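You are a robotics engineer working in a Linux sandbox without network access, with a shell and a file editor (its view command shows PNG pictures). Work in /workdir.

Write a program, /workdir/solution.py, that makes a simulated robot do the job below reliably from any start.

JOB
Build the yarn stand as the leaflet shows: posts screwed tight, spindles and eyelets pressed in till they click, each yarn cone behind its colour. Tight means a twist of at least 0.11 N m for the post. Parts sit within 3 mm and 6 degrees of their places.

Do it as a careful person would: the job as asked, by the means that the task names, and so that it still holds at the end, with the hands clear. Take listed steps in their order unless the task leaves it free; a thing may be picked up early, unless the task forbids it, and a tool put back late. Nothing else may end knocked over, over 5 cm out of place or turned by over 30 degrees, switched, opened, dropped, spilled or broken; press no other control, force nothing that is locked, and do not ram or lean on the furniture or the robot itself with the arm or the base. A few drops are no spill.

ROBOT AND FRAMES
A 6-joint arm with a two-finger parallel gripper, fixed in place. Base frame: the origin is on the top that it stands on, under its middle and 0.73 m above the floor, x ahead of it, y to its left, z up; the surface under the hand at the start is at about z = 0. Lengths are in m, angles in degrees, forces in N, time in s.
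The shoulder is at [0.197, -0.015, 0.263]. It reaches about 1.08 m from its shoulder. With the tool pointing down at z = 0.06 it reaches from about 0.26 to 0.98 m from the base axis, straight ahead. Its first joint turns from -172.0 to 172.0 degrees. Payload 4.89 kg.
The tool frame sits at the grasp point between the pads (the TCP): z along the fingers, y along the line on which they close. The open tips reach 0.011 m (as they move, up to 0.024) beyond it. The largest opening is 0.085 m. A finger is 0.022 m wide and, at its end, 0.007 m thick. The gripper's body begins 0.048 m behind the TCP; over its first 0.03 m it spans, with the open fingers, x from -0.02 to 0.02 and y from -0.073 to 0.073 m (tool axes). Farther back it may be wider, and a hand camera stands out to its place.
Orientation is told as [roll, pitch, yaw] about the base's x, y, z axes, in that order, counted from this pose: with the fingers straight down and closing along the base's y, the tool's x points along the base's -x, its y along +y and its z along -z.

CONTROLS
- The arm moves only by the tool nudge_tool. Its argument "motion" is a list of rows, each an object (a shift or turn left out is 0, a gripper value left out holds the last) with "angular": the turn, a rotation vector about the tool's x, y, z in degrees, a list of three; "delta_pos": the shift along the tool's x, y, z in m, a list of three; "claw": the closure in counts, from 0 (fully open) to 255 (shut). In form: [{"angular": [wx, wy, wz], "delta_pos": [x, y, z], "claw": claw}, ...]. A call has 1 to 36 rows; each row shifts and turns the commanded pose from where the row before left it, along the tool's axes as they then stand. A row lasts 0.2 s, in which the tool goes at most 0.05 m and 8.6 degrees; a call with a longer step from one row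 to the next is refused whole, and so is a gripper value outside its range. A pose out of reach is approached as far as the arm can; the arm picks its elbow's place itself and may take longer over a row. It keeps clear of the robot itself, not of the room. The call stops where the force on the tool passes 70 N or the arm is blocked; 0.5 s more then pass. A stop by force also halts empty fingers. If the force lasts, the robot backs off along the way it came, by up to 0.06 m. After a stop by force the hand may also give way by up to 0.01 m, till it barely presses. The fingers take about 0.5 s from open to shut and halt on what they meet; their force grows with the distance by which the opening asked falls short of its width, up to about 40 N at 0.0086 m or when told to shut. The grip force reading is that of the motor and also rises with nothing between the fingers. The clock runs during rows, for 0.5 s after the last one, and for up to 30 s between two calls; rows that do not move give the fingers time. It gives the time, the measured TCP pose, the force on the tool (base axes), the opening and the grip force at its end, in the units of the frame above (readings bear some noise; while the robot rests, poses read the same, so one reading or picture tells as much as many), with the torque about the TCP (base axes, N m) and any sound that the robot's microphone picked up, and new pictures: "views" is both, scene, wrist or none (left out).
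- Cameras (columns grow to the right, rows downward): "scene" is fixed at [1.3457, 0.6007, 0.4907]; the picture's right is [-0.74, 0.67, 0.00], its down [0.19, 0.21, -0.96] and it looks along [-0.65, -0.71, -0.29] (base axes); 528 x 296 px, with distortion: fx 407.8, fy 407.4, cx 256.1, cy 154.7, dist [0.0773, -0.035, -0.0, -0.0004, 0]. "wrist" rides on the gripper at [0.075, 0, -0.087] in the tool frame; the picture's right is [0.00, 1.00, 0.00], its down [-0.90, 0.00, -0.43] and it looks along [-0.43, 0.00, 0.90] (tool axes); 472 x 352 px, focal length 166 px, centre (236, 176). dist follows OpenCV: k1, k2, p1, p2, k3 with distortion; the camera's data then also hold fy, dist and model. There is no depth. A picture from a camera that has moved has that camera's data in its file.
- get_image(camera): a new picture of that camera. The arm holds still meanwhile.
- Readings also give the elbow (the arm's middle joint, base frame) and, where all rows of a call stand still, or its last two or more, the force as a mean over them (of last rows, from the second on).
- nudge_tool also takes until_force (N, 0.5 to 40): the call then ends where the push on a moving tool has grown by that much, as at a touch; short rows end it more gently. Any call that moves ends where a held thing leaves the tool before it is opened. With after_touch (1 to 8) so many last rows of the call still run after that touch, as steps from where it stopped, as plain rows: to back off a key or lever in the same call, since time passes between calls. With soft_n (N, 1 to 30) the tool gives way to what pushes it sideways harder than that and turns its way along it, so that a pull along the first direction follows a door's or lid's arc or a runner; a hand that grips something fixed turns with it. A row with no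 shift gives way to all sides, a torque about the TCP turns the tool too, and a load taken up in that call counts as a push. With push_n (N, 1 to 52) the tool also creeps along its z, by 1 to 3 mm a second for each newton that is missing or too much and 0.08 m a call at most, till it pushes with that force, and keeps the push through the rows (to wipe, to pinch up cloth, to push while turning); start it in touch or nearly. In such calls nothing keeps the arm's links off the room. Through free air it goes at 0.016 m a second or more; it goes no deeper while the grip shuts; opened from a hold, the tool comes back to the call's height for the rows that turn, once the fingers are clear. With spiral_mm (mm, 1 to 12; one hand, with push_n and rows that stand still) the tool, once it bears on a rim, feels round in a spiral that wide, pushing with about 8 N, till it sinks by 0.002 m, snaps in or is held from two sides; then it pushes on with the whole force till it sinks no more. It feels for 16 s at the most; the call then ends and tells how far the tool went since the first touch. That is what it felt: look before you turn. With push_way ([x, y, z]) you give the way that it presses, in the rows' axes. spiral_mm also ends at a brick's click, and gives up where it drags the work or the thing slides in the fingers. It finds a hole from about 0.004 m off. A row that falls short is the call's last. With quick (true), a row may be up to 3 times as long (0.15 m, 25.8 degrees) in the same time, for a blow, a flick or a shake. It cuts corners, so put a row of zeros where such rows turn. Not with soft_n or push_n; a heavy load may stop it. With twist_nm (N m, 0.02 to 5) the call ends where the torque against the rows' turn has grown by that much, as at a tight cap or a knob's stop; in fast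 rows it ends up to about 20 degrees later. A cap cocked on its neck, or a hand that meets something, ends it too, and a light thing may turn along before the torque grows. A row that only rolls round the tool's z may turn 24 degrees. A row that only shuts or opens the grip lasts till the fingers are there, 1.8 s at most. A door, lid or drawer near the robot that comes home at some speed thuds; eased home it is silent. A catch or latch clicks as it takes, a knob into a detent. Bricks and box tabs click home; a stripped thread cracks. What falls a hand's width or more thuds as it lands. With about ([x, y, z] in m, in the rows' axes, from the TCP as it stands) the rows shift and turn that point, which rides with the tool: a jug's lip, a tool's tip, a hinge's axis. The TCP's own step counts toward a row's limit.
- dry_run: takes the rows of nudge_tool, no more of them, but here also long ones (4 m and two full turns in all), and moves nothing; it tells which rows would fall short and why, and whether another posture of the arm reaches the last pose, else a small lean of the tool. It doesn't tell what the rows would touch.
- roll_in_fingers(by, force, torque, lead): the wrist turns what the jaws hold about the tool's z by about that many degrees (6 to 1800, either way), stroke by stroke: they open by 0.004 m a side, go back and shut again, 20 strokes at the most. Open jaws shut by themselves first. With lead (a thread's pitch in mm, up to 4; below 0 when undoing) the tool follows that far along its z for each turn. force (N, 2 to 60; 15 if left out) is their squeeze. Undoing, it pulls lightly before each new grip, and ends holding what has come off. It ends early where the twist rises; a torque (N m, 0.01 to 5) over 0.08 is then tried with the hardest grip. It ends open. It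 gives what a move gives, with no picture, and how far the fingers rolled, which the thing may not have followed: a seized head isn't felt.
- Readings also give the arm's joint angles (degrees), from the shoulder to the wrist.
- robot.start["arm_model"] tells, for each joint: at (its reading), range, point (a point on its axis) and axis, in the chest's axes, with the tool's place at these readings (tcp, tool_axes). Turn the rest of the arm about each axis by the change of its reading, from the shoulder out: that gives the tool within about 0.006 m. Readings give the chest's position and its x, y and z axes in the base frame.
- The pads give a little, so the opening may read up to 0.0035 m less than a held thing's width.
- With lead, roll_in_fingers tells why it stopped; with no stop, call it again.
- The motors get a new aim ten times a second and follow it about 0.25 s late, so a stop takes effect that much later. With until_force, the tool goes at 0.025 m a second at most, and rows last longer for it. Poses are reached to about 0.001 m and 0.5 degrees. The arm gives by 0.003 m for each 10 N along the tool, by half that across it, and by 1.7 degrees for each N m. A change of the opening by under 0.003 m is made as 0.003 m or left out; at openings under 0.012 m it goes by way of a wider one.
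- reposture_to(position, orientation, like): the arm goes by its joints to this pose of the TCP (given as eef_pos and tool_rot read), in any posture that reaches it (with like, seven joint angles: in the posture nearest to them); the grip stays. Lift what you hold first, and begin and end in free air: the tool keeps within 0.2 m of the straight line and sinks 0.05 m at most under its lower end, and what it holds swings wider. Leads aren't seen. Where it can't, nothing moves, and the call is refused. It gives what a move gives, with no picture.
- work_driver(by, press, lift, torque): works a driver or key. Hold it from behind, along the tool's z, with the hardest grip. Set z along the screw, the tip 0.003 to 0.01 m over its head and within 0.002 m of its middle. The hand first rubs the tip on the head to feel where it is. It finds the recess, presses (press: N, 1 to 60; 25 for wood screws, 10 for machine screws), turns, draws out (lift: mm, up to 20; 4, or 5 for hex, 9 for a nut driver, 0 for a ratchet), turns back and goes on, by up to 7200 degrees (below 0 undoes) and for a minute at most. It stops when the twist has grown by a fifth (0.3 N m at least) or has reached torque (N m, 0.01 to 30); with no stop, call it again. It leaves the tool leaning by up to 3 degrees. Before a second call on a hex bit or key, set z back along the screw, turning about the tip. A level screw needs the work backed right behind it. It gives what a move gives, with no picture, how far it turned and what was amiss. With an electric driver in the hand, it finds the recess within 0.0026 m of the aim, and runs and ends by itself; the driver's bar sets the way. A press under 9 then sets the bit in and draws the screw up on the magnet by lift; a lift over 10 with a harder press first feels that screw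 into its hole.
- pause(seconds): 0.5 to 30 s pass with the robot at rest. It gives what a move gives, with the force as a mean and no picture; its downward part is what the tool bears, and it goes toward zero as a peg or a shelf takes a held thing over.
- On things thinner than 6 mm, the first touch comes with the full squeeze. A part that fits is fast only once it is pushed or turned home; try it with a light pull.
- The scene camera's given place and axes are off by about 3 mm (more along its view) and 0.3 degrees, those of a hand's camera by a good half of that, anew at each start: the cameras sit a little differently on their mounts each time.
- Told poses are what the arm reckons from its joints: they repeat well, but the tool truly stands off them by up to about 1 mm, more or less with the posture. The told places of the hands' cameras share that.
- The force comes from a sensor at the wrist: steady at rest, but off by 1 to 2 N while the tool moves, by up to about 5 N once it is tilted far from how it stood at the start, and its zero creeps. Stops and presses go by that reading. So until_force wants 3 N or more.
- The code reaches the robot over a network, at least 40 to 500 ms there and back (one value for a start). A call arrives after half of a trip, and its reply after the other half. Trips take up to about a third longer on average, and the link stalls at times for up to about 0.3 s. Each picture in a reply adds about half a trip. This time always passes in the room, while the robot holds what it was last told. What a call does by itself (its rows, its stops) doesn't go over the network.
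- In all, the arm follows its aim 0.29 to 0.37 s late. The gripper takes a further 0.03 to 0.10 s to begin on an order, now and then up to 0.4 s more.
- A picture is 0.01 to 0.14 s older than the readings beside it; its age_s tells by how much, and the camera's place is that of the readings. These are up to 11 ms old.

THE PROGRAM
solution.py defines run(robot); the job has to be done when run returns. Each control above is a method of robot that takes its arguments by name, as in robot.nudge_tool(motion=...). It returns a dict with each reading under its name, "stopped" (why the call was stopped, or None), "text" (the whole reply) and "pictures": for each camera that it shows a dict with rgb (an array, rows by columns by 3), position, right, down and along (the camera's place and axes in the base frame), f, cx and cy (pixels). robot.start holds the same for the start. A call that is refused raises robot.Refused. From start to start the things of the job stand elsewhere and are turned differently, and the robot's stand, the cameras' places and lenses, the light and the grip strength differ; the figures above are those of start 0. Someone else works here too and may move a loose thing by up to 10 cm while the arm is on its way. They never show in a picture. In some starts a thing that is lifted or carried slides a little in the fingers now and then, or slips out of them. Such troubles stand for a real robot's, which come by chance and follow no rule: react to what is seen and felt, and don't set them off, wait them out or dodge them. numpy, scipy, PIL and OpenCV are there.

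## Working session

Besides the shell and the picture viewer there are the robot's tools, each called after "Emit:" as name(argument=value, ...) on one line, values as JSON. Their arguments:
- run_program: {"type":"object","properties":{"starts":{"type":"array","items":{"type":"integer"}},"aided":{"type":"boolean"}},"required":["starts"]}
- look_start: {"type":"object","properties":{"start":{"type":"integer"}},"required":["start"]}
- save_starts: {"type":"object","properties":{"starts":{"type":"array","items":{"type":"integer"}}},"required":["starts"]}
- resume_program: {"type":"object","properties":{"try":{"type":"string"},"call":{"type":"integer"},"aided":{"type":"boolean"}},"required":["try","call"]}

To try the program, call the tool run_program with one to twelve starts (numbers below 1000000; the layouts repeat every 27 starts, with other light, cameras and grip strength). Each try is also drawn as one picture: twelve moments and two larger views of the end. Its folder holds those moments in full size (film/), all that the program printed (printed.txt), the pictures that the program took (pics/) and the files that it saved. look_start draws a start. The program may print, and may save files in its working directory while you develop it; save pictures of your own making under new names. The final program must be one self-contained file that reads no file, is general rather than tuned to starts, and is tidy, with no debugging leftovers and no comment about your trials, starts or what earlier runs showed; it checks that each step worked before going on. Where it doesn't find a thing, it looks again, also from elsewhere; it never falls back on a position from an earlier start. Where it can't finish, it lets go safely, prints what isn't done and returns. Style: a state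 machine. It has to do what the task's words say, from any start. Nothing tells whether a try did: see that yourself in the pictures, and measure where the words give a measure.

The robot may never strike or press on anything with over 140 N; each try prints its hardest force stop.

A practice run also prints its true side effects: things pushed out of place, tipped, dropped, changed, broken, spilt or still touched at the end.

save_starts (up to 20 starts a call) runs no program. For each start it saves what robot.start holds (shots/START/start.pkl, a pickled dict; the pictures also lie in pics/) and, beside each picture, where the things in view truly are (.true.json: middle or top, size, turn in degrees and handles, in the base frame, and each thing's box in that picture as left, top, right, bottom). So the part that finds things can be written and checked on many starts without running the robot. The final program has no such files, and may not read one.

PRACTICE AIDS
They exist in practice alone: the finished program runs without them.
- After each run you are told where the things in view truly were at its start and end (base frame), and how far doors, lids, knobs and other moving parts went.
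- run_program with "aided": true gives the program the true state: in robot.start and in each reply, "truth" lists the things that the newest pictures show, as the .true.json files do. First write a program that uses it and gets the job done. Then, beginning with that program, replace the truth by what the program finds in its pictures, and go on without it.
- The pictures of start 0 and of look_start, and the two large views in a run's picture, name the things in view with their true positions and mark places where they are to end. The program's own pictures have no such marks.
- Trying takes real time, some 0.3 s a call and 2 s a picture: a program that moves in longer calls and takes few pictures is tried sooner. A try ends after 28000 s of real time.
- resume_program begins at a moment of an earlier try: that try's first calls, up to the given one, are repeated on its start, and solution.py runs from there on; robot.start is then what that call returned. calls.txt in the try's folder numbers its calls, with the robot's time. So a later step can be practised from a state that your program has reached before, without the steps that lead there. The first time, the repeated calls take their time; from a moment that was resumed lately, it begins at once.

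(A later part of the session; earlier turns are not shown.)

```bash
cd /workdir && cat dev/src/a_geometry.py dev/src/b_shapes.py
```

```text
"""Builds the yarn stand: posts, spindles, cone holders, yarn cones, guide bar, eyelets.

Every part is found with the hand camera by fitting a model of its shape to the edges in the
pictures. A state machine takes the parts through find, grasp, carry, fit and check, in the
order of the leaflet. Lengths are in m, angles in degrees, forces in N.
"""
import pickle  # DBG
from dataclasses import dataclass, field

import cv2
import numpy as np
from scipy.spatial.transform import Rotation

X, Y, Z = np.eye(3)


# ---------------------------------------------------------------- geometry

def unit(v):
    v = np.asarray(v, float)
    return v / np.maximum(np.linalg.norm(v, axis=-1, keepdims=True), 1e-12)


def turn(axis, degrees):
    return Rotation.from_rotvec(np.asarray(axis, float) * degrees, degrees=True).as_matrix()


def swing(a, b):
    """The least rotation that takes direction a to direction b."""
    axis = np.cross(a, b)
    if np.linalg.norm(axis) < 1e-9:
        axis = np.cross(a, [0.6, 0.8, 0.1])
    return turn(unit(axis), angle(a, b))


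def angle(a, b):
    return float(np.degrees(np.arccos(np.clip(unit(a) @ unit(b), -1, 1))))


def wrap(degrees):
    return (degrees + 180) % 360 - 180


def ramp(x, zero, one):
    return np.clip((x - zero) / (one - zero), 0, 1)


class Pose:
    """A rigid placement; calling it maps points from its own frame to the outer one."""

    def __init__(self, p=(0, 0, 0), R=np.eye(3)):
        self.p, self.R = np.array(p, float), np.array(R, float)

    def __call__(self, points):
        return np.asarray(points, float) @ self.R.T + self.p

    def __matmul__(self, other):
        return Pose(self(other.p), self.R @ other.R)

    @property
    def axis(self):
        return self.R[:, 2]

    def inverse(self):
        return Pose(-self.p @ self.R, self.R.T)

    def local(self, points):
        return (np.asarray(points, float) - self.p) @ self.R

    def shifted(self, shift):
        return Pose(self.p + shift, self.R)

    def stepped(self, step):
        """Shifted by step[:3] and turned by step[3:] (radians), both along its own axes."""
        return self @ Pose(step[:3], Rotation.from_rotvec(step[3:]).as_matrix())

    def step_to(self, other):
        return np.r_[self.local(other.p), Rotation.from_matrix(self.R.T @ other.R).as_rotvec()]


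def box_distance(points, low, high):
    """Signed distance of points from an axis-aligned box."""
    d = np.maximum(np.asarray(low) - points, points - np.asarray(high))
    return np.linalg.norm(np.maximum(d, 0), axis=-1) + np.minimum(d.max(axis=-1), 0)


def box_blocks(points, eye, low, high):
    """Which points an axis-aligned box hides from the eye."""
    way = eye - points
    way = np.where(np.abs(way) < 1e-9, 1e-9, way)
    a, b = (np.asarray(low) - points) / way, (np.asarray(high) - points) / way
    enter, leave = np.minimum(a, b).max(axis=-1), np.maximum(a, b).min(axis=-1)
    return (enter < leave) & (leave > 0.004) & (enter < 1)


def circle(centre, radius, count):
    """Points and tangents of a level circle."""
    t = (np.arange(count) + 0.5) * 2 * np.pi / count
    out = np.stack([np.cos(t), np.sin(t), 0 * t], axis=1)
    return np.asarray(centre) + radius * out, np.cross(Z, out)


def line(a, b, spacing):
    """Points and tangents of a straight edge."""
    a, b = np.asarray(a, float), np.asarray(b, float)
    count = max(2, int(round(np.linalg.norm(b - a) / spacing)))
    t = (np.arange(count)[:, None] + 0.5) / count
    return a + t * (b - a), np.tile(unit(b - a), (count, 1))


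def rectangle(low, high, z, spacing, corner=0.0):
    (x0, y0), (x1, y1) = low[:2], high[:2]
    return ([line((x0 + corner, y, z), (x1 - corner, y, z), spacing) for y in (y0, y1)]
            + [line((x, y0 + corner, z), (x, y1 - corner, z), spacing) for x in (x0, x1)])


def joined(pieces):
    return tuple(np.concatenate(column) for column in zip(*pieces))


# ---------------------------------------------------------------- the parts of the kit

class Round:
    """A solid of revolution about z, with its foot at the origin."""

    def __init__(self, name, outline, rims, hidden_below=0.0):
        self.name = name
        self.radii, self.heights = np.array(outline, float).T
        self.radius, self.height = self.radii.max(), self.heights[-1]
        self.hidden_below = hidden_below
        self.rims = joined([circle((0, 0, h), r, int(np.clip(r * 2600, 12, 40))) for r, h in rims])
        levels = np.unique(np.r_[self.heights, np.arange(0, self.height, 0.012)])
        self.skin = np.concatenate([circle((0, 0, h), self.radius_at(h), 8)[0] for h in levels])

    def radius_at(self, h):
        return np.interp(h, self.heights, self.radii)

    def distance(self, points):
        h = points[..., 2]
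        side = np.hypot(points[..., 0], points[..., 1]) - self.radius_at(h)
        end = np.maximum(-h, h - self.height)
        outside = np.hypot(np.maximum(side, 0), np.maximum(end, 0))
        return outside + np.minimum(np.maximum(side, end), 0)

    def blocks(self, points, eye):
        way = unit(eye - points)
        nearest = np.sum((Z * self.height / 2 - points) * way, axis=1)
        reach = self.height / 2 + self.radius
        along = np.maximum(nearest[:, None] + np.linspace(-reach, reach, 48), 0.002)
        samples = points[:, None] + along[..., None] * way[:, None]
        return self.distance(samples).min(axis=1) < -0.0004

    def edges(self, eye):
        """Points and tangents of the rims and of the outline that show from the eye."""
        pieces = [self.rims]
        away, bearing = np.hypot(eye[0], eye[1]), np.arctan2(eye[1], eye[0])
        for r0, r1, h0, h1 in zip(self.radii, self.radii[1:], self.heights, self.heights[1:]):
            cosine = (r0 + (r1 - r0) / max(h1 - h0, 1e-6) * (eye[2] - h0)) / max(away, 1e-6)
            if h1 - h0 < 0.005 or h0 < self.hidden_below or abs(cosine) > 0.95:
                continue
            for side in (bearing + np.arccos(cosine), bearing - np.arccos(cosine)):
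                out = np.array([np.cos(side), np.sin(side), 0])
                spacing = max(0.003, (h1 - h0) / 24)
                pieces.append(line(r0 * out + h0 * Z, r1 * out + h1 * Z, spacing))
        points, tangents = joined(pieces)
        shows = ~self.blocks(points, eye)
        return points[shows], tangents[shows]


class Board:
    """A flat box with marks on its top face, which lies at z = 0."""

    def __init__(self, name, low, high, marks=(), spacing=0.012):
        self.name, self.low, self.high = name, np.array(low), np.array(high)
        self.height = self.high[2] - self.low[2]
        self.top = joined(rectangle(low, high, 0, spacing) + list(marks))
        self.bottom = joined(rectangle(low, high, low[2], 1.5 * spacing))
        self.skin = np.concatenate([joined(rectangle(low, high, z, 0.015))[0] for z in (low[2], 0)])

    def distance(self, points):
        return box_distance(points, self.low, self.high)

    def blocks(self, points, eye):
        return box_blocks(points, eye, self.low + 0.0005, self.high - 0.0005)

    def edges(self, eye):
        shows = ~self.blocks(self.bottom[0], eye)
        return joined([self.top, (self.bottom[0][shows], self.bottom[1][shows])])


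POST_PLACES = (0.168, -0.168)                   # along the base and the bar, from their middle
CONE_PLACES = (0.105, 0.035, -0.035, -0.105)
LABEL_OFFSET = 0.050                            # from the row of holes to the colour labels
MAT_TOP, RACK_TOP, BASE_TOP = 0.008, 0.020, 0.030

BASE = Board(
    'base', (-0.1905, -0.043, -0.022), (0.1905, 0.067, 0),
    [circle((u, 0, 0), 0.004, 12) for u in CONE_PLACES]
    + [circle((u, 0, 0), 0.003, 10) for u in POST_PLACES]
    + [side for u in CONE_PLACES for side in rectangle(
        (u - 0.0305, LABEL_OFFSET - 0.012), (u + 0.0305, LABEL_OFFSET + 0.012), 0, 0.004, 0.003)],
    spacing=0.02)
BAR = Board(
    'guide bar', (-0.185, -0.015, -0.014), (0.185, 0.015, 0),
    [circle((u, 0, 0), 0.0063, 18) for u in CONE_PLACES]
    + [circle((u, 0, 0), 0.005, 14) for u in POST_PLACES], spacing=0.008)
POST = Round(
    'post', [(0.003, 0), (0.003, 0.0089), (0.010, 0.009), (0.010, 0.149), (0.0047, 0.1491),
             (0.0047, 0.1655), (0.0035, 0.167)],
    [(0.010, 0.009), (0.010, 0.149), (0.0047, 0.1492), (0.0035, 0.167)], hidden_below=0.009)
SPINDLE = Round(
    'spindle', [(0.004, 0), (0.004, 0.0099), (0.006, 0.010), (0.006, 0.091), (0.0035, 0.094)],
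    [(0.006, 0.010), (0.0035, 0.094)], hidden_below=0.010)
HOLDER = Round(
    'cone holder', [(0.022, 0), (0.022, 0.008), (0.0145, 0.0081), (0.0097, 0.038)],
    [(0.022, 0), (0.022, 0.008), (0.0097, 0.038), (0.0066, 0.038)])
CONE = Round(
    'yarn cone', [(0.0262, 0), (0.0262, 0.004), (0.0185, 0.077), (0.0105, 0.0771), (0.0097, 0.085)],
    [(0.0262, 0.003), (0.0185, 0.077), (0.0097, 0.085), (0.0078, 0.085)])
EYELET = Round(
    'eyelet', [(0.006, 0), (0.006, 0.0099), (0.011, 0.010), (0.011, 0.018), (0.010, 0.019)],
    [(0.011, 0.010), (0.011, 0.018), (0.003, 0.019)], hidden_below=0.010)


@dataclass(eq=False)
class Thing:
    shape: object
    pose: Pose
    colour: str = ''
    fitted: bool = False        # it has been built in, and its pose is relative to the base

    def __str__(self):
        return f'{self.colour} {self.shape.name}'.strip()


# ---------------------------------------------------------------- the hand

FULL_OPENING = 0.0851
DOWN = np.diag([-1.0, 1.0, -1.0])
CAMERA_MOUNT = Pose((0.075, 0, -0.087), np.array([[0, 1, 0], [-0.9026, 0, -0.4305],
                                                  [-0.4305, 0, 0.9026]]).T)


def tip_reach(opening):
    """How far the fingertips lie beyond the TCP."""
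    sine = opening / 0.110 - 0.115
    return 0.055 * np.sqrt(1 - sine ** 2) - 0.0305


def hand_boxes(opening):
    """Boxes in the tool frame that cover the fingers and their links, the body and the camera."""
    tip, inner = tip_reach(opening), opening / 2
    boxes = [((-0.020, -0.040, -0.100), (0.020, 0.040, -0.048)),
             ((-0.038, -0.030, -0.290), (0.038, 0.030, -0.098)),
             ((-0.030, -0.038, -0.290), (0.030, 0.038, -0.098)),
             ((-0.052, -0.018, -0.116), (-0.028, 0.018, -0.079)),
             ((0.030, -0.012, -0.126), (0.075, 0.012, -0.100)),
             ((0.068, -0.030, -0.116), (0.101, 0.030, -0.080))]
    for half, near, far, z0, z1 in ((0.011, inner, inner + 0.008, tip - 0.020, tip),
                                    (0.011, inner, inner + 0.013, tip - 0.040, tip - 0.020),
                                    (0.019, inner + 0.002, inner + 0.032, -0.055, tip - 0.039),
                                    (0.019, 0.010, 0.068 + 0.06 * opening, -0.095, -0.045)):
        boxes += [((-half, near, z0), (half, far, z1)), ((-half, -far, z0), (half, -near, z1))]
    return boxes
```

```bash
cd /workdir && cat dev/src/c_vision.py
```

```text
# ---------------------------------------------------------------- pictures

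OPPONENT = np.array([[0.33, 0.34, 0.33], [1.1, -1.1, 0], [0.45, 0.45, -0.9]], np.float32)


class Camera:
    """The hand camera, and how it truly sits against the place that is told for it."""

    def __init__(self):
        self.error = Pose()
        self.gains = None

    def balance(self, rgb):
        """Takes the colour cast out, as judged from the bright, plain parts of the first view."""
        if self.gains is None:
            pixels = rgb.reshape(-1, 3).astype(np.float32)
            top, low = pixels.max(axis=1), pixels.min(axis=1)
            plain = pixels[(low > 90) & (top < 245) & (top < 1.3 * low)]
            grey = np.median(plain / plain.mean(axis=1, keepdims=True), axis=0) if len(plain) else 1
            self.gains = np.float32(1 / grey)
        return rgb.astype(np.float32) * self.gains


class View:
    """One picture of the hand camera."""

    def __init__(self, picture, opening, camera):
        self.camera, self.opening = camera, opening
        axes = np.array([picture['right'], picture['down'], picture['along']], float).T
        self.told = Pose(picture['position'], Rotation.from_matrix(axes).as_matrix())
        self.tool = self.told @ CAMERA_MOUNT.inverse()
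        self.focal, self.centre = picture['f'], np.array([picture['cx'], picture['cy']]) - 0.5
        self.rgb = camera.balance(picture['rgb'])
        self.size = np.array(self.rgb.shape[1::-1])
        self.contrast = cv2.GaussianBlur(self.rgb, (0, 0), 0.6) @ OPPONENT.T
        self.free = self.free_of_hand()
        self.maps = None

    @property
    def pose(self):
        return self.told @ self.camera.error

    def project(self, points, pose=None):
        q = (pose or self.pose).local(points)
        return self.focal * q[..., :2] / np.maximum(q[..., 2:], 1e-3) + self.centre

    def free_of_hand(self):
        mask = np.ones(self.rgb.shape[:2], np.uint8)
        eye = CAMERA_MOUNT @ self.camera.error
        for low, high in hand_boxes(self.opening):
            if high[2] > -0.050:
                corners = np.array(np.meshgrid(*zip(low, high))).reshape(3, -1).T
                outline = cv2.convexHull(np.round(self.project(corners, eye)).astype(np.int32))
                cv2.fillConvexPoly(mask, outline, 0)
        mask[[0, 1, -2, -1], :] = mask[:, [0, 1, -2, -1]] = 0
        return cv2.erode(mask, np.ones((3, 3), np.uint8)).astype(np.float32)

    @staticmethod
    def sample(image, pixels):
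        """Values of an image at pixels of any array shape; zero outside."""
        flat = np.clip(pixels.reshape(-1, 2), -9, 9999).astype(np.float32)
        rows = np.pad(flat, ((0, 1024 - len(flat) % 1024), (0, 0))).reshape(-1, 1024, 2)
        values = cv2.remap(image, rows, None, cv2.INTER_LINEAR)
        depth = image.shape[2:]
        return values.reshape((-1,) + depth)[:len(flat)].reshape(pixels.shape[:-1] + depth)

    def sees(self, points):
        return self.sample(self.free, self.project(points)) > 0.5

    def colour_map(self, name):
        if self.maps is None:
            self.maps = colour_classes(cv2.GaussianBlur(self.rgb, (0, 0), 0.6))
        return self.maps[name]

    def share(self, name, points):
        """How much each point looks like a colour class."""
        return self.sample(self.colour_map(name), self.project(points))


def colour_classes(rgb):
    r, g, b = np.moveaxis(np.log(rgb + 6), -1, 0)
    warm, deep = r - g, g - b
    light = rgb.mean(axis=-1)
    around = cv2.GaussianBlur(light, (0, 0), 6)
    plain = ramp(np.hypot(warm, deep), 0.26, 0.14)
    return {
        'green': ramp(warm, -0.12, -0.30) * ramp(deep, -0.02, 0.06),
        'wood': ramp(warm, 0.16, 0.28) * ramp(warm, 1.05, 0.85) * ramp(deep - warm, 0.2, 0.0)
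        * ramp(deep, -0.04, 0.06),
        'tan': ramp(warm, 0.03, 0.09) * ramp(deep - warm, -0.02, 0.05) * ramp(deep, 0.09, 0.17)
        * ramp(deep, 0.85, 0.62),
        'red': ramp(warm, 0.45, 0.75) * ramp(deep, 0.16, 0.04),
        'yellow': ramp(deep, 0.5, 0.8) * ramp(warm, 0.6, 0.45),
        'white': plain * ramp(light, 70, 120),
        'black': plain * ramp(light, 105, 60),
        'dark': ramp(light / (around + 1), 0.9, 0.6),
    }


# ---------------------------------------------------------------- fitting shapes to edges

class EdgeMatch:
    """The edges that a view shows near those of a shape at a pose."""

    def __init__(self, view, shape, pose, others, reach):
        self.view = view
        eye = view.pose.p
        self.points, tangents = shape.edges(pose.local(eye))
        world = pose(self.points)
        shows = view.sees(world)
        for other, other_pose in others:
            shows[shows] = ~other.blocks(other_pose.local(world[shows]), other_pose.local(eye))
        self.points, world = self.points[shows], world[shows]
        pixels = view.project(world)
        along = unit(view.project(world + 1e-4 * tangents[shows] @ pose.R.T) - pixels)
        self.normals = along[:, ::-1] * [1, -1]

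        offsets = np.arange(-reach - 1, reach + 1.01, 0.5)
        across = pixels[:, None] + offsets[:, None] * self.normals[:, None]
        profile = sum(view.sample(view.contrast, across + s * along[:, None]) for s in (-1, 0, 1)) / 3
        level = profile[..., 0].mean(axis=1, keepdims=True) + 40
        slope = np.linalg.norm(profile[:, 2:] - profile[:, :-2], axis=-1) / level
        offsets = offsets[1:-1]
        left, middle, right = slope[:, :-2], slope[:, 1:-1], slope[:, 2:]
        peaks = np.where((middle >= left) & (middle > right), np.sqrt(middle), 0)
        best = np.argmax(peaks * np.exp(-0.5 * (offsets[1:-1] / (0.8 * reach)) ** 2), axis=1)
        pick = np.arange(len(best)), best
        bend = np.minimum(left[pick] - 2 * middle[pick] + right[pick], -1e-6)
        self.offsets = offsets[best + 1] + np.clip(0.25 * (left[pick] - right[pick]) / bend, -0.3, 0.3)
        self.weights = ramp(peaks[pick] ** 2, 0.015, 0.07)
        self.targets = pixels + self.offsets[:, None] * self.normals

    def misses(self, pose, camera_error=None):
        """Distances in pixels between the shape's edges at that pose and the matched ones."""
        eye = self.view.told @ (camera_error or self.view.camera.error)
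        return np.sum((self.view.project(pose(self.points), eye) - self.targets) * self.normals, axis=1)


def robust_step(misses, weights, start, spread, scale):
    """Minimises the robust sum of misses(x) with a Gaussian prior of that spread about zero."""
    x = np.array(start, float)
    free = np.flatnonzero(spread > 0)
    probe = 1e-5 * np.eye(len(x))[free]
    error = misses(x)
    slopes = np.stack([(misses(x + d) - error) / 1e-5 for d in probe], axis=1) * spread[free]
    change = np.zeros(len(free))
    for _ in range(5):
        w = weights * np.maximum(1 - ((error + slopes @ change) / scale) ** 2, 0) ** 2
        change = np.linalg.solve(slopes.T @ (w[:, None] * slopes) + np.eye(len(free)),
                                 -slopes.T @ (w * error) - x[free] / spread[free])
    x[free] += change * spread[free]
    return x


def agreement(matches):
    """The share of the visible model edges that lie on an edge in the pictures."""
    hits = np.concatenate([m.weights * ramp(np.abs(m.offsets), 1.2, 0.4) for m in matches])
    return float(hits.sum() / (len(hits) + 8))


def fit(views, shape, prior, spread, others=(), reaches=(4, 3, 2, 1.5, 1.5), start=None):
    """Moves a shape onto the edges in the views. Gives its pose and the agreement, 0 to 1.

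    spread tells how far it may be from the prior: along its x, y, z, and about them in degrees.
    """
    spread = np.r_[spread[:3], np.radians(spread[3:])]
    x = prior.step_to(start or prior)
    for reach in reaches:
        matches = [EdgeMatch(v, shape, prior.stepped(x), others, reach) for v in views]
        weights = np.concatenate([m.weights for m in matches])
        x = robust_step(lambda y: np.concatenate([m.misses(prior.stepped(y)) for m in matches]),
                        weights, x, spread, 0.9 * reach)
    pose = prior.stepped(x)
    return pose, agreement([EdgeMatch(v, shape, pose, others, 1.5) for v in views])


def calibrate(camera, views, base):
    """Finds the camera's mounting error together with the base's pose, from views all round it."""
    spread = np.r_[[0.003] * 3, np.radians([0.3] * 3), 0.01, 0.01, 0.0005, np.radians([0.1, 0.1, 3])]
    x = np.r_[Pose().step_to(camera.error), np.zeros(6)]
    for reach in (5, 4, 3, 2, 1.5, 1.5, 1.2):
        matches = [EdgeMatch(v, BASE, base.stepped(x[6:]), (), reach) for v in views]
        x = robust_step(
            lambda y: np.concatenate([m.misses(base.stepped(y[6:]), Pose().stepped(y[:6]))
                                      for m in matches]),
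            np.concatenate([m.weights for m in matches]), x, spread, 0.9 * reach)
        camera.error = Pose().stepped(x[:6])
    base = base.stepped(x[6:])
    return base, agreement([EdgeMatch(v, BASE, base, (), 1.5) for v in views])


# ---------------------------------------------------------------- searching the pictures

def level_grid(centre, half, cell):
    steps = np.arange(-half, half, cell)
    x, y = np.meshgrid(centre[0] + steps, centre[1] + steps)
    return np.stack([x, y, np.zeros_like(x)], axis=-1)


def from_above(views, colour, grid, z):
    """A colour class as it lies on a level plane, averaged over the views, and where it is seen."""
    total = count = 0
    for view in views:
        pixels = view.project(grid + z * Z)
        seen = view.sample(view.free, pixels)
        total, count = total + seen * view.sample(view.colour_map(colour), pixels), count + seen
    return total / np.maximum(count, 1e-3), count > 0.5


def find_boards(views, shape, z, centre, half, taken=None):
    """Rough level poses at which a wooden board of this shape shows, the likeliest first."""
    cell = 0.004
    grid = level_grid(centre, half, cell)
    wood, seen = from_above(views, 'wood', grid, z)
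    if taken is not None:
        wood *= BASE.distance(taken.local(grid + taken.p[2] * Z)) > 0.004
    wood = np.float32(np.where(seen, wood, 0.25))
    patch = level_grid((cell / 2, cell / 2), 55.5 * cell, cell) - [cell / 2, cell / 2, 0]
    patch -= patch[55, 55]
    best, heading = np.full(wood.shape, -1.0), np.zeros(wood.shape)
    for yaw in np.arange(0, 360 if shape is BASE else 180, 2.0):
        local = patch @ turn(Z, yaw)
        off = shape.distance(local - Z * shape.height / 2)
        inside, around = off < 0, (off > 0.006) & (off < 0.024)
        labels = (np.abs(local[..., 1] - LABEL_OFFSET) < 0.011) & (np.abs(local[..., 0]) < 0.135)
        kernel = inside / inside.sum() - around / around.sum()
        if shape is BASE:
            kernel = kernel - 0.5 * labels / labels.sum()
        score = cv2.filter2D(wood, -1, np.float32(kernel), borderType=cv2.BORDER_CONSTANT)
        heading[score > best] = yaw
        best = np.maximum(best, score)
    return [Pose(grid[i] + z * Z, turn(Z, heading[i])) for i in summits(best, 0.35, 15, 3)]


def summits(score, least, apart, count):
    """Indices of the highest peaks of a score map."""
    score, found = score.copy(), []
    while len(found) < count and score.max() > least:
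        i, j = np.unravel_index(np.argmax(score), score.shape)
        found.append((i, j))
        score[max(i - apart, 0):i + apart + 1, max(j - apart, 0):j + apart + 1] = least
    return found
```

```bash
cd /workdir && cat dev/lib.py dev/t_base.py dev/base.py dev/e10.py dev/view.py
```

```text
import sys,pickle,time,glob
sys.path.insert(0,'/workdir/dev')
import build
open('/tmp/sol.py','w').write(build.source())
sys.path.insert(0,'/tmp')
from sol import *
from geo import grid as tile
def ld(f): return pickle.load(open(f,'rb'))
def mkview(f,cam):
    d=ld(f); return View(d['pic'],d['op'],cam)
def draw(view,items,size=440,label='',crop=True,others=()):
    ms=[EdgeMatch(view,s,p,others,1.5) for s,p in items]
    px=np.concatenate([view.project(p(m.points)) for m,(s,p) in zip(ms,items)]+[np.zeros((0,2))])
    if crop and len(px): lo=px.min(0)-6;hi=px.max(0)+6
    else: lo=np.zeros(2);hi=view.size*1.0
    s=size/max(hi-lo);c=(lo+hi)/2
    M=np.array([[s,0,size/2-s*c[0]],[0,s,size/2-s*c[1]]])
    im=cv2.warpAffine(np.clip(view.rgb*(0.6+0.4*view.free[...,None])+np.array([0,0,60])*(1-view.free[...,None]),0,255)[:,:,::-1].astype(np.uint8),M,(size,size),flags=cv2.INTER_CUBIC)
    good=np.concatenate([(m.weights>0.5)&(abs(m.offsets)<0.8) for m in ms]+[np.zeros(0,bool)])
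    for u,g in zip(px,good): cv2.circle(im,tuple(np.round((u-c)*s+size/2).astype(int)),1,(255,255,0) if g else (255,0,255),-1)
    cv2.putText(im,label,(3,14),0,0.5,(0,255,255),1)
    return im
np.set_printoptions(precision=4,suppress=True,linewidth=170)
from lib import *
ims=[];out={}
for s in (1,4,5,6,9,17,18,20):
    R=f'runs/013_start{s}/'; cam=Camera(); kit=ld(R+'kit.pkl')
    hi=mkview(R+'high.pkl',cam); t=time.time()
    c=find_boards([hi],BASE,BASE_TOP,(0.55,-0.1),0.8)
    fits=[fit([hi],BASE,p,[0.01,0.01,0,0,0,3]) for p in c]; t=time.time()-t
    b=fits[0][0]
    vs=[mkview(R+f'c{i}.pkl',cam) for i in range(7)]
    b2,q=calibrate(cam,vs,b)
    yaw=lambda p: np.degrees(np.arctan2(p.R[1,0],p.R[0,0]))
    e=Pose().step_to(cam.error)
    print(s,'%.1fs'%t,cam.gains,[round(f[1],2) for f in fits],b.p-kit['o'],'%.2f'%yaw(b),'->',b2.p-kit['o'],'%.2f q %.2f'%(yaw(b2),q),e[:3]*1000,np.degrees(e[3:]))
    print('    per view',np.round([fit([v],BASE,b2,[0.01,0.01,0,0,0,3])[0].p[:2]*1000-b2.p[:2]*1000 for v in vs],2).tolist())
    cam2=Camera(); cam2.gains=cam.gains
    for sub in ((0,1,2),(0,1,2,4)):
        vs2=[mkview(R+f'c{i}.pkl',cam2) for i in sub]; cam2.error=Pose(); b3,q=calibrate(cam2,vs2,b); e3=Pose().step_to(cam2.error)
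        print('    sub',sub,(b3.p-b2.p)*1000,(e3-e)[:3]*1000,np.degrees(e3-e)[3:])
    out[s]=(cam.gains,e,b2.p,b2.R)
    if s in (5,6,9,18): ims+=[draw(hi,[(BASE,b2)]),draw(vs[4],[(BASE,b2)],crop=False)]
pickle.dump(out,open('dev/cals.pkl','wb'))
cv2.imwrite('dev/v.png',tile(ims,4))
import numpy as np, cv2, pickle, time
from scipy.spatial.transform import Rotation as Rot

R0 = np.diag([-1.0, 1.0, -1.0])
def rpy(r, p, y):
    return Rot.from_euler('xyz', [r, p, y], degrees=True).as_matrix() @ R0

class Arm:
    def __init__(self, robot):
        self.robot = robot
        self.n = 0
        self.take(robot.start)
        self.cp, self.cR = self.p.copy(), self.R.copy()
        self.k = 1
    def take(self, r):
        self.r = r
        self.p = np.array(r['eef_pos'], float)
        self.R = rpy(*r['tool_rot'])
        return r
    def sync(self):
        self.cp, self.cR = self.p.copy(), self.R.copy(); self.k = 1
    def rows(self, p, R, step=0.045, turn=8.0):
        d = np.asarray(p, float) - self.cp
        w = Rot.from_matrix(self.cR.T @ R).as_rotvec()
        n = int(max(1, np.ceil(np.linalg.norm(d) / step), np.ceil(np.degrees(np.linalg.norm(w)) / turn)))
        out = []
        for i in range(n):
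            Ri = self.cR @ Rot.from_rotvec(w * i / n).as_matrix()
            out.append({'delta_pos': (Ri.T @ d / n).tolist(), 'angular': np.degrees(w / n).tolist()})
        return out
    def nudge(self, rows, **k):
        r = self.take(self.robot.nudge_tool(motion=rows, **k))
        for row in rows:
            self.cp = self.cp + self.cR @ np.array(row.get('delta_pos', [0,0,0]), float)
            self.cR = self.cR @ Rot.from_rotvec(row.get('angular', [0,0,0]), degrees=True).as_matrix()
        F = np.array(r['wrist_force'])
        if r['stopped'] or 'push_n' in k:
            self.cp[2] = self.p[2] - F[2]*0.0003
            if 'twist_nm' in k or 'spiral_mm' in k: self.sync(); self.cp[2] -= F[2]*0.0003
        elif np.linalg.norm(F) < 2.5:
            self.k = min(self.k + 1, 5)
            self.cp += (self.p - self.cp) / self.k
            self.cR = self.cR @ Rot.from_rotvec(Rot.from_matrix(self.cR.T @ self.R).as_rotvec() / self.k).as_matrix()
        return r
    def go(self, p, R=None, claw=None, step=0.045, turn=8.0, **k):
        R = self.cR if R is None else R
        rows = self.rows(p, R, step, turn)
        if claw is not None: rows[0]['claw'] = claw
        while rows:
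            r = self.nudge(rows[:36], **k); rows = rows[36:]
            if r['stopped']: break
        return r
    def show(self, tag=''):
        r = self.r
        extra = {k: v for k, v in r.items() if k not in ('stopped', 'text', 'time', 'eef_pos', 'tool_rot', 'wrist_force', 'ft_torque', 'opening', 'grasp_force', 'joint angles', 'elbow', "joints allow a turn about the tool's z of", 'chest position', 'chest axes', 'truth', 'pictures', 'arm_model')}
        print(tag, r['time'], r['eef_pos'], r['tool_rot'], 'F', r['wrist_force'], 'T', r['ft_torque'], 'op', r['opening'], r['grasp_force'], 'j7', r['joint angles'][-1], (r['stopped'] or '')[:90], extra or '')
    def snap(self, name, cam='wrist'):
        r = self.robot.get_image(camera=cam)
        pic = r['pictures'][cam]
        pickle.dump({'pic': pic, 'p': self.p, 'R': self.R, 'truth': r.get('truth'), 'op': self.r['opening']}, open(f'{name}.pkl', 'wb'))
        return pic
def run(robot):
    a = Arm(robot)
    T = robot.start['truth']
    posts = sorted([t for t in T if t['name'] == 'post'], key=lambda t: t['centre'][0])
    yaw = (posts[0]['yaw'] + 360) % 360 - 180
    Rk = Rot.from_euler('z', yaw, degrees=True).as_matrix()
    o = np.array(posts[0]['centre']) - Rk @ [0.085, -0.11, 0.095]
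    pickle.dump({'o': o, 'yaw': yaw, 'truth': T}, open('kit.pkl', 'wb'))
    def at(u, v, z, y, name=None, rmax=0.87):
        p = o + Rk @ [u, v, z]
        d = p[:2] - [0.06, 0]; r = np.linalg.norm(d)
        p[:2] = [0.06, 0] + d * np.clip(r, 0.32, rmax) / r
        a.go(p, rpy(0, 0, yaw + y))
        if a.r['stopped']: a.show('STOP')
        if name: a.snap(name)
    a.go([a.p[0], a.p[1], 0.40])
    a.go([0.52, -0.15, 0.45], rpy(0, 0, 0)); a.snap('high')
    at(0, 0.0, 0.34, -90, 'c0')
    at(0.25, 0.0, 0.25, -90, 'right')
    at(0, 0.03, 0.23, 0, 'c1')
    at(0, 0.03, 0.23, -90)
    at(0, 0.03, 0.23, -180, 'c2')
    at(-0.02, 0.02, 0.12, -180, 'c3')
    at(-0.02, 0.02, 0.12, -90, 'c4')
    at(-0.02, 0.02, 0.12, 0, 'c5')
    at(-0.02, 0.02, 0.12, 90, 'c6')
    at(-0.02, 0.02, 0.23, 0)
    at(0.12, -0.16, 0.25, -90, 'post0')
    at(0.085, -0.11, 0.22, -90, 'post1')
    at(0.29, -0.06, 0.22, -90, 'cone0', 0.89)
    at(0.29, 0.04, 0.14, -90, 'cone1', 0.9)
    at(0.27, 0.117, 0.14, 0, None, 0.9)
    at(0.27, 0.117, 0.08, 0, 'eye', 0.9)
    at(0.27, 0.117, 0.25, 0, None, 0.87)
    at(-0.27, 0.03, 0.30, -90, 'left')
    at(-0.27, -0.16, 0.30, -90, 'left2')
    at(-0.24, 0.035, 0.15, -90, 'sp0')
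    at(-0.30, 0.0, 0.15, -135, 'sp1')
    a.snap('scene', 'scene')
import sys,cv2,numpy as np,pickle
# usage: view.py out scale cols files...
out,sc,cols=sys.argv[1],float(sys.argv[2]),int(sys.argv[3])
ims=[]
for f in sys.argv[4:]:
    rot=f.endswith(':r'); f=f.replace(':r','')
    im=pickle.load(open(f,'rb'))['pic']['rgb'][:,:,::-1].copy() if f.endswith('pkl') else cv2.imread(f)
    if rot: im=im[::-1,::-1].copy()
    im=cv2.resize(im,None,fx=sc,fy=sc,interpolation=cv2.INTER_CUBIC)
    cv2.putText(im,f.split('/')[-1],(5,15),0,0.5,(0,255,255),1)
    ims.append(im)
H=max(i.shape[0] for i in ims);W=max(i.shape[1] for i in ims)
ims=[cv2.copyMakeBorder(i,0,H-i.shape[0],0,W-i.shape[1],0) for i in ims]
while len(ims)%cols: ims.append(np.zeros_like(ims[0]))
cv2.imwrite(out,np.vstack([np.hstack(ims[i:i+cols]) for i in range(0,len(ims),cols)]))
```

View /workdir/start0/pics/000_scene.png

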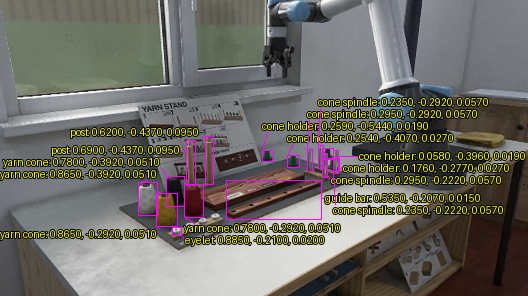

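```bash
cd /workdir && python dev/view.py dev/v.png 1 3 runs/013_start6/{high,c0,right,left,left2,post0,cone0,eye,sp0}.pkl; cat dev/truths.txt | head -60
```

```text
== 0 [0.1272, -0.6298, 0.3244] [-0.1, 0.0, -0.1] [1.3457 0.6007 0.4907] 165.6 [0.06, 0.0, 0.0] [-0.0001, 0.0001, 0.2628]
    cone holder [([0.254, -0.407, 0.027], -146.0, 0), ([0.058, -0.396, 0.019], 51.0, 0), ([0.259, -0.544, 0.019], 170.0, 0), ([0.176, -0.277, 0.027], 94.0, 0)] [0.044, 0.044, 0.038]
    cone spindle [([0.295, -0.222, 0.057], -180.0, 0), ([0.295, -0.292, 0.057], -180.0, 0), ([0.235, -0.222, 0.057], -180.0, 0), ([0.235, -0.292, 0.057], -180.0, 0)] [0.012, 0.012, 0.094]
    eyelet [([0.885, -0.21, 0.02], -180.0, 0)] [0.022, 0.022, 0.019]
    guide bar [([0.535, -0.207, 0.015], -180.0, 0)] [0.37, 0.03, 0.014]
    post [([0.69, -0.437, 0.095], -180.0, 0), ([0.62, -0.437, 0.095], -180.0, 0)] [0.02, 0.02, 0.167]
    yarn cone [([0.865, -0.392, 0.051], -180.0, 0), ([0.78, -0.292, 0.051], -180.0, 0), ([0.78, -0.392, 0.051], -180.0, 0), ([0.865, -0.292, 0.051], -180.0, 0)] [0.054, 0.051, 0.085]
== 1 [0.5432, 0.191, 0.2899] [0.0, 0.0, 0.0] [1.4414 0.1134 0.5303] 165.6 [0.06, 0.0, 0.0] [0.0001, -0.0001, 0.2628]
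    cone holder [([0.398, -0.115, 0.027], 112.0, 0), ([0.227, -0.378, 0.019], -134.0, 0), ([0.312, -0.532, 0.019], 88.0, 0), ([0.33, -0.328, 0.027], -109.0, 0)] [0.044, 0.044, 0.038]
    cone spindle [([0.395, -0.172, 0.057], -180.0, 0), ([0.395, -0.242, 0.057], -180.0, 0), ([0.335, -0.172, 0.057], -180.0, 0), ([0.335, -0.242, 0.057], -180.0, 0)] [0.012, 0.012, 0.094]
    eyelet [([0.985, -0.16, 0.02], -180.0, 0)] [0.022, 0.022, 0.019]
    guide bar [([0.635, -0.157, 0.015], -180.0, 0)] [0.37, 0.03, 0.014]
    post [([0.79, -0.387, 0.095], -180.0, 0), ([0.72, -0.387, 0.095], -180.0, 0)] [0.02, 0.02, 0.167]
    yarn cone [([0.965, -0.342, 0.051], -180.0, 0), ([0.88, -0.242, 0.051], -180.0, 0), ([0.88, -0.342, 0.051], -180.0, 0), ([0.965, -0.242, 0.051], -180.0, 0)] [0.054, 0.051, 0.085]
== 2 [0.4452, -0.2393, 0.345] [0.0, 0.0, 0.0] [1.7266 0.2039 0.6891] 165.6 [0.06, 0.0, 0.0] [-0.0001, -0.0001, 0.263]
    cone holder [([0.44, -0.047, 0.019], -45.0, 0), ([0.478, -0.422, 0.027], 127.0, 0), ([0.317, -0.343, 0.027], 173.0, 0), ([0.344, -0.444, 0.027], -25.0, 0)] [0.044, 0.044, 0.038]
    cone spindle [([0.345, -0.222, 0.057], -180.0, 0), ([0.345, -0.292, 0.057], -180.0, 0), ([0.285, -0.222, 0.057], -180.0, 0), ([0.285, -0.292, 0.057], -180.0, 0)] [0.012, 0.012, 0.094]
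    eyelet [([0.935, -0.21, 0.02], -180.0, 0)] [0.022, 0.022, 0.019]
    guide bar [([0.585, -0.207, 0.015], -180.0, 0)] [0.37, 0.03, 0.014]
    post [([0.74, -0.437, 0.095], -180.0, 0), ([0.67, -0.437, 0.095], -180.0, 0)] [0.02, 0.02, 0.167]
    yarn cone [([0.915, -0.392, 0.051], -180.0, 0), ([0.83, -0.292, 0.051], -180.0, 0), ([0.83, -0.392, 0.051], -180.0, 0), ([0.915, -0.292, 0.051], -180.0, 0)] [0.054, 0.051, 0.085]
== 3 [0.4833, 0.0598, 0.3222] [0.0, 0.0, -0.1] [1.6137 0.4065 0.552 ] 165.6 [0.06, 0.0, 0.0] [-0.0001, -0.0001, 0.2629]
    cone holder [([0.238, -0.416, 0.019], -124.0, 0), ([0.482, -0.137, 0.019], 2.0, 0), ([0.377, -0.551, 0.019], 106.0, 0), ([0.385, -0.467, 0.027], -177.0, 0)] [0.044, 0.044, 0.038]
    cone spindle [([0.395, -0.222, 0.057], 180.0, 0), ([0.395, -0.292, 0.057], 180.0, 0), ([0.335, -0.222, 0.057], 180.0, 0), ([0.335, -0.292, 0.057], 180.0, 0)] [0.012, 0.012, 0.094]
    eyelet [([0.985, -0.21, 0.02], 180.0, 0)] [0.022, 0.022, 0.019]
    guide bar [([0.635, -0.207, 0.015], 180.0, 0)] [0.37, 0.03, 0.014]
    post [([0.79, -0.437, 0.095], 180.0, 0), ([0.72, -0.437, 0.095], 180.0, 0)] [0.02, 0.02, 0.167]
    yarn cone [([0.965, -0.392, 0.051], 180.0, 0), ([0.88, -0.292, 0.051], 180.0, 0), ([0.88, -0.392, 0.051], 180.0, 0), ([0.965, -0.292, 0.051], 180.0, 0)] [0.054, 0.051, 0.085]
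== 4 [0.4254, -0.2385, 0.3002] [0.0, 0.0, 0.0] [0.5032 0.4987 0.5056] 165.6 [0.06, 0.0, 0.0] [0.0001, -0.0002, 0.2629]
    cone holder [([0.492, -0.135, 0.024], -81.0, 15), ([0.145, -0.45, 0.019], -161.0, 0), ([0.346, -0.395, 0.027], -63.0, 0), ([0.303, -0.162, 0.027], -11.0, 0)] [0.044, 0.044, 0.038]
    cone spindle [([0.441, -0.189, 0.057], 135.0, 0), ([0.391, -0.238, 0.057], 135.0, 0), ([0.398, -0.146, 0.057], 135.0, 0), ([0.349, -0.196, 0.057], 135.0, 0)] [0.012, 0.012, 0.094]
    eyelet [([0.866, -0.598, 0.02], 135.0, 0)] [0.022, 0.022, 0.019]
    guide bar [([0.633, -0.342, 0.015], 133.0, 0)] [0.37, 0.03, 0.014]
    post [([0.568, -0.62, 0.095], 135.0, 0), ([0.518, -0.571, 0.095], 135.0, 0)] [0.02, 0.02, 0.167]
    yarn cone [([0.723, -0.712, 0.051], 135.0, 0), ([0.734, -0.581, 0.051], 135.0, 0), ([0.663, -0.652, 0.051], 135.0, 0), ([0.794, -0.641, 0.051], 135.0, 0)] [0.054, 0.051, 0.085]
== 5 [0.222, -0.4997, 0.2635] [0.0, 0.0, 0.1] [ 1.4952 -0.0481  0.5588] 165.6 [0.06, 0.0, 0.0] [-0.0001, 0.0, 0.2631]
    cone holder [([0.29, -0.268, 0.027], 78.0, 0), ([0.215, -0.525, 0.019], -48.0, 0), ([0.297, -0.543, 0.019], 51.0, 0), ([0.314, -0.403, 0.027], 111.0, 0)] [0.044, 0.044, 0.038]
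    cone spindle [([0.395, -0.222, 0.057], -180.0, 0), ([0.395, -0.292, 0.057], -180.0, 0), ([0.335, -0.222, 0.057], -180.0, 0), ([0.335, -0.292, 0.057], -180.0, 0)] [0.012, 0.012, 0.094]
    eyelet [([0.985, -0.21, 0.02], -180.0, 0)] [0.022, 0.022, 0.019]
    guide bar [([0.8, -0.133, 0.012], -171.0, 6)] [0.37, 0.03, 0.014]
    post [([0.79, -0.437, 0.095], -180.0, 0), ([0.72, -0.437, 0.095], -180.0, 0)] [0.02, 0.02, 0.167]
    yarn cone [([0.965, -0.392, 0.051], -180.0, 0), ([0.88, -0.292, 0.051], -180.0, 0), ([0.88, -0.392, 0.051], -180.0, 0), ([0.965, -0.292, 0.051], -180.0, 0)] [0.054, 0.051, 0.085]
== 6 [0.4286, -0.4058, 0.3404] [0.0, 0.0, 0.0] [1.208  0.4373 0.3959] 165.6 [0.06, 0.0, 0.0] [-0.0001, 0.0, 0.2628]
    cone holder [([0.452, -0.429, 0.027], 125.0, 0), ([0.4, -0.155, 0.026], 6.0, 22), ([0.168, -0.396, 0.019], -16.0, 0), ([0.224, -0.281, 0.027], 21.0, 0)] [0.044, 0.044, 0.038]
    cone spindle [([0.345, -0.222, 0.057], 180.0, 0), ([0.345, -0.292, 0.057], 180.0, 0), ([0.285, -0.222, 0.057], 180.0, 0), ([0.285, -0.292, 0.057], 180.0, 0)] [0.012, 0.012, 0.094]
    eyelet [([0.935, -0.21, 0.02], 180.0, 0)] [0.022, 0.022, 0.019]
    guide bar [([0.706, -0.153, 0.012], 0.0, 21)] [0.37, 0.03, 0.014]
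    post [([0.74, -0.437, 0.095], 180.0, 0), ([0.67, -0.437, 0.095], 180.0, 0)] [0.02, 0.02, 0.167]
    yarn cone [([0.915, -0.392, 0.051], 180.0, 0), ([0.83, -0.292, 0.051], 180.0, 0), ([0.83, -0.392, 0.051], 180.0, 0), ([0.915, -0.292, 0.051], 180.0, 0)] [0.054, 0.051, 0.085]
== 7 [0.5338, -0.0546, 0.3147] [0.0, 0.0, 0.0] [1.3551 0.1615 0.462 ] 165.6 [0.06, 0.0, 0.0] [0.0002, 0.0, 0.2631]
    cone holder [([0.449, -0.078, 0.019], 11.0, 0), ([0.236, -0.261, 0.027], 120.0, 0), ([0.285, -0.443, 0.024], 154.0, 17), ([0.154, -0.292, 0.019], -177.0, 0)] [0.044, 0.044, 0.038]
    cone spindle [([0.345, -0.172, 0.057], 180.0, 0), ([0.345, -0.242, 0.057], 180.0, 0), ([0.285, -0.172, 0.057], 180.0, 0), ([0.285, -0.242, 0.057], 180.0, 0)] [0.012, 0.012, 0.094]
    eyelet [([0.935, -0.16, 0.02], -180.0, 0)] [0.022, 0.022, 0.019]
    guide bar [([0.585, -0.157, 0.015], 180.0, 0)] [0.37, 0.03, 0.014]
    post [([0.74, -0.387, 0.095], 180.0, 0), ([0.67, -0.387, 0.095], 180.0, 0)] [0.02, 0.02, 0.167]
    yarn cone [([0.915, -0.342, 0.051], 180.0, 0), ([0.83, -0.242, 0.051], 180.0, 0), ([0.83, -0.342, 0.051], 180.0, 0), ([0.915, -0.242, 0.051], 180.0, 0)] [0.054, 0.051, 0.085]
== 8 [0.2951, -0.5376, 0.2602] [0.1, 0.0, 0.0] [1.4623 0.1924 0.4609] 165.6 [0.06, 0.0, 0.0] [-0.0001, 0.0, 0.263]
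    cone holder [([0.409, -0.437, 0.027], 19.0, 0), ([0.391, -0.082, 0.019], -99.0, 0), ([0.327, -0.535, 0.019], -81.0, 0), ([0.502, -0.438, 0.027], 47.0, 0)] [0.044, 0.044, 0.038]
    cone spindle [([0.345, -0.222, 0.057], -180.0, 0), ([0.345, -0.292, 0.057], -180.0, 0), ([0.285, -0.222, 0.057], -180.0, 0), ([0.285, -0.292, 0.057], -180.0, 0)] [0.012, 0.012, 0.094]
    eyelet [([0.935, -0.21, 0.02], -180.0, 0)] [0.022, 0.022, 0.019]
```

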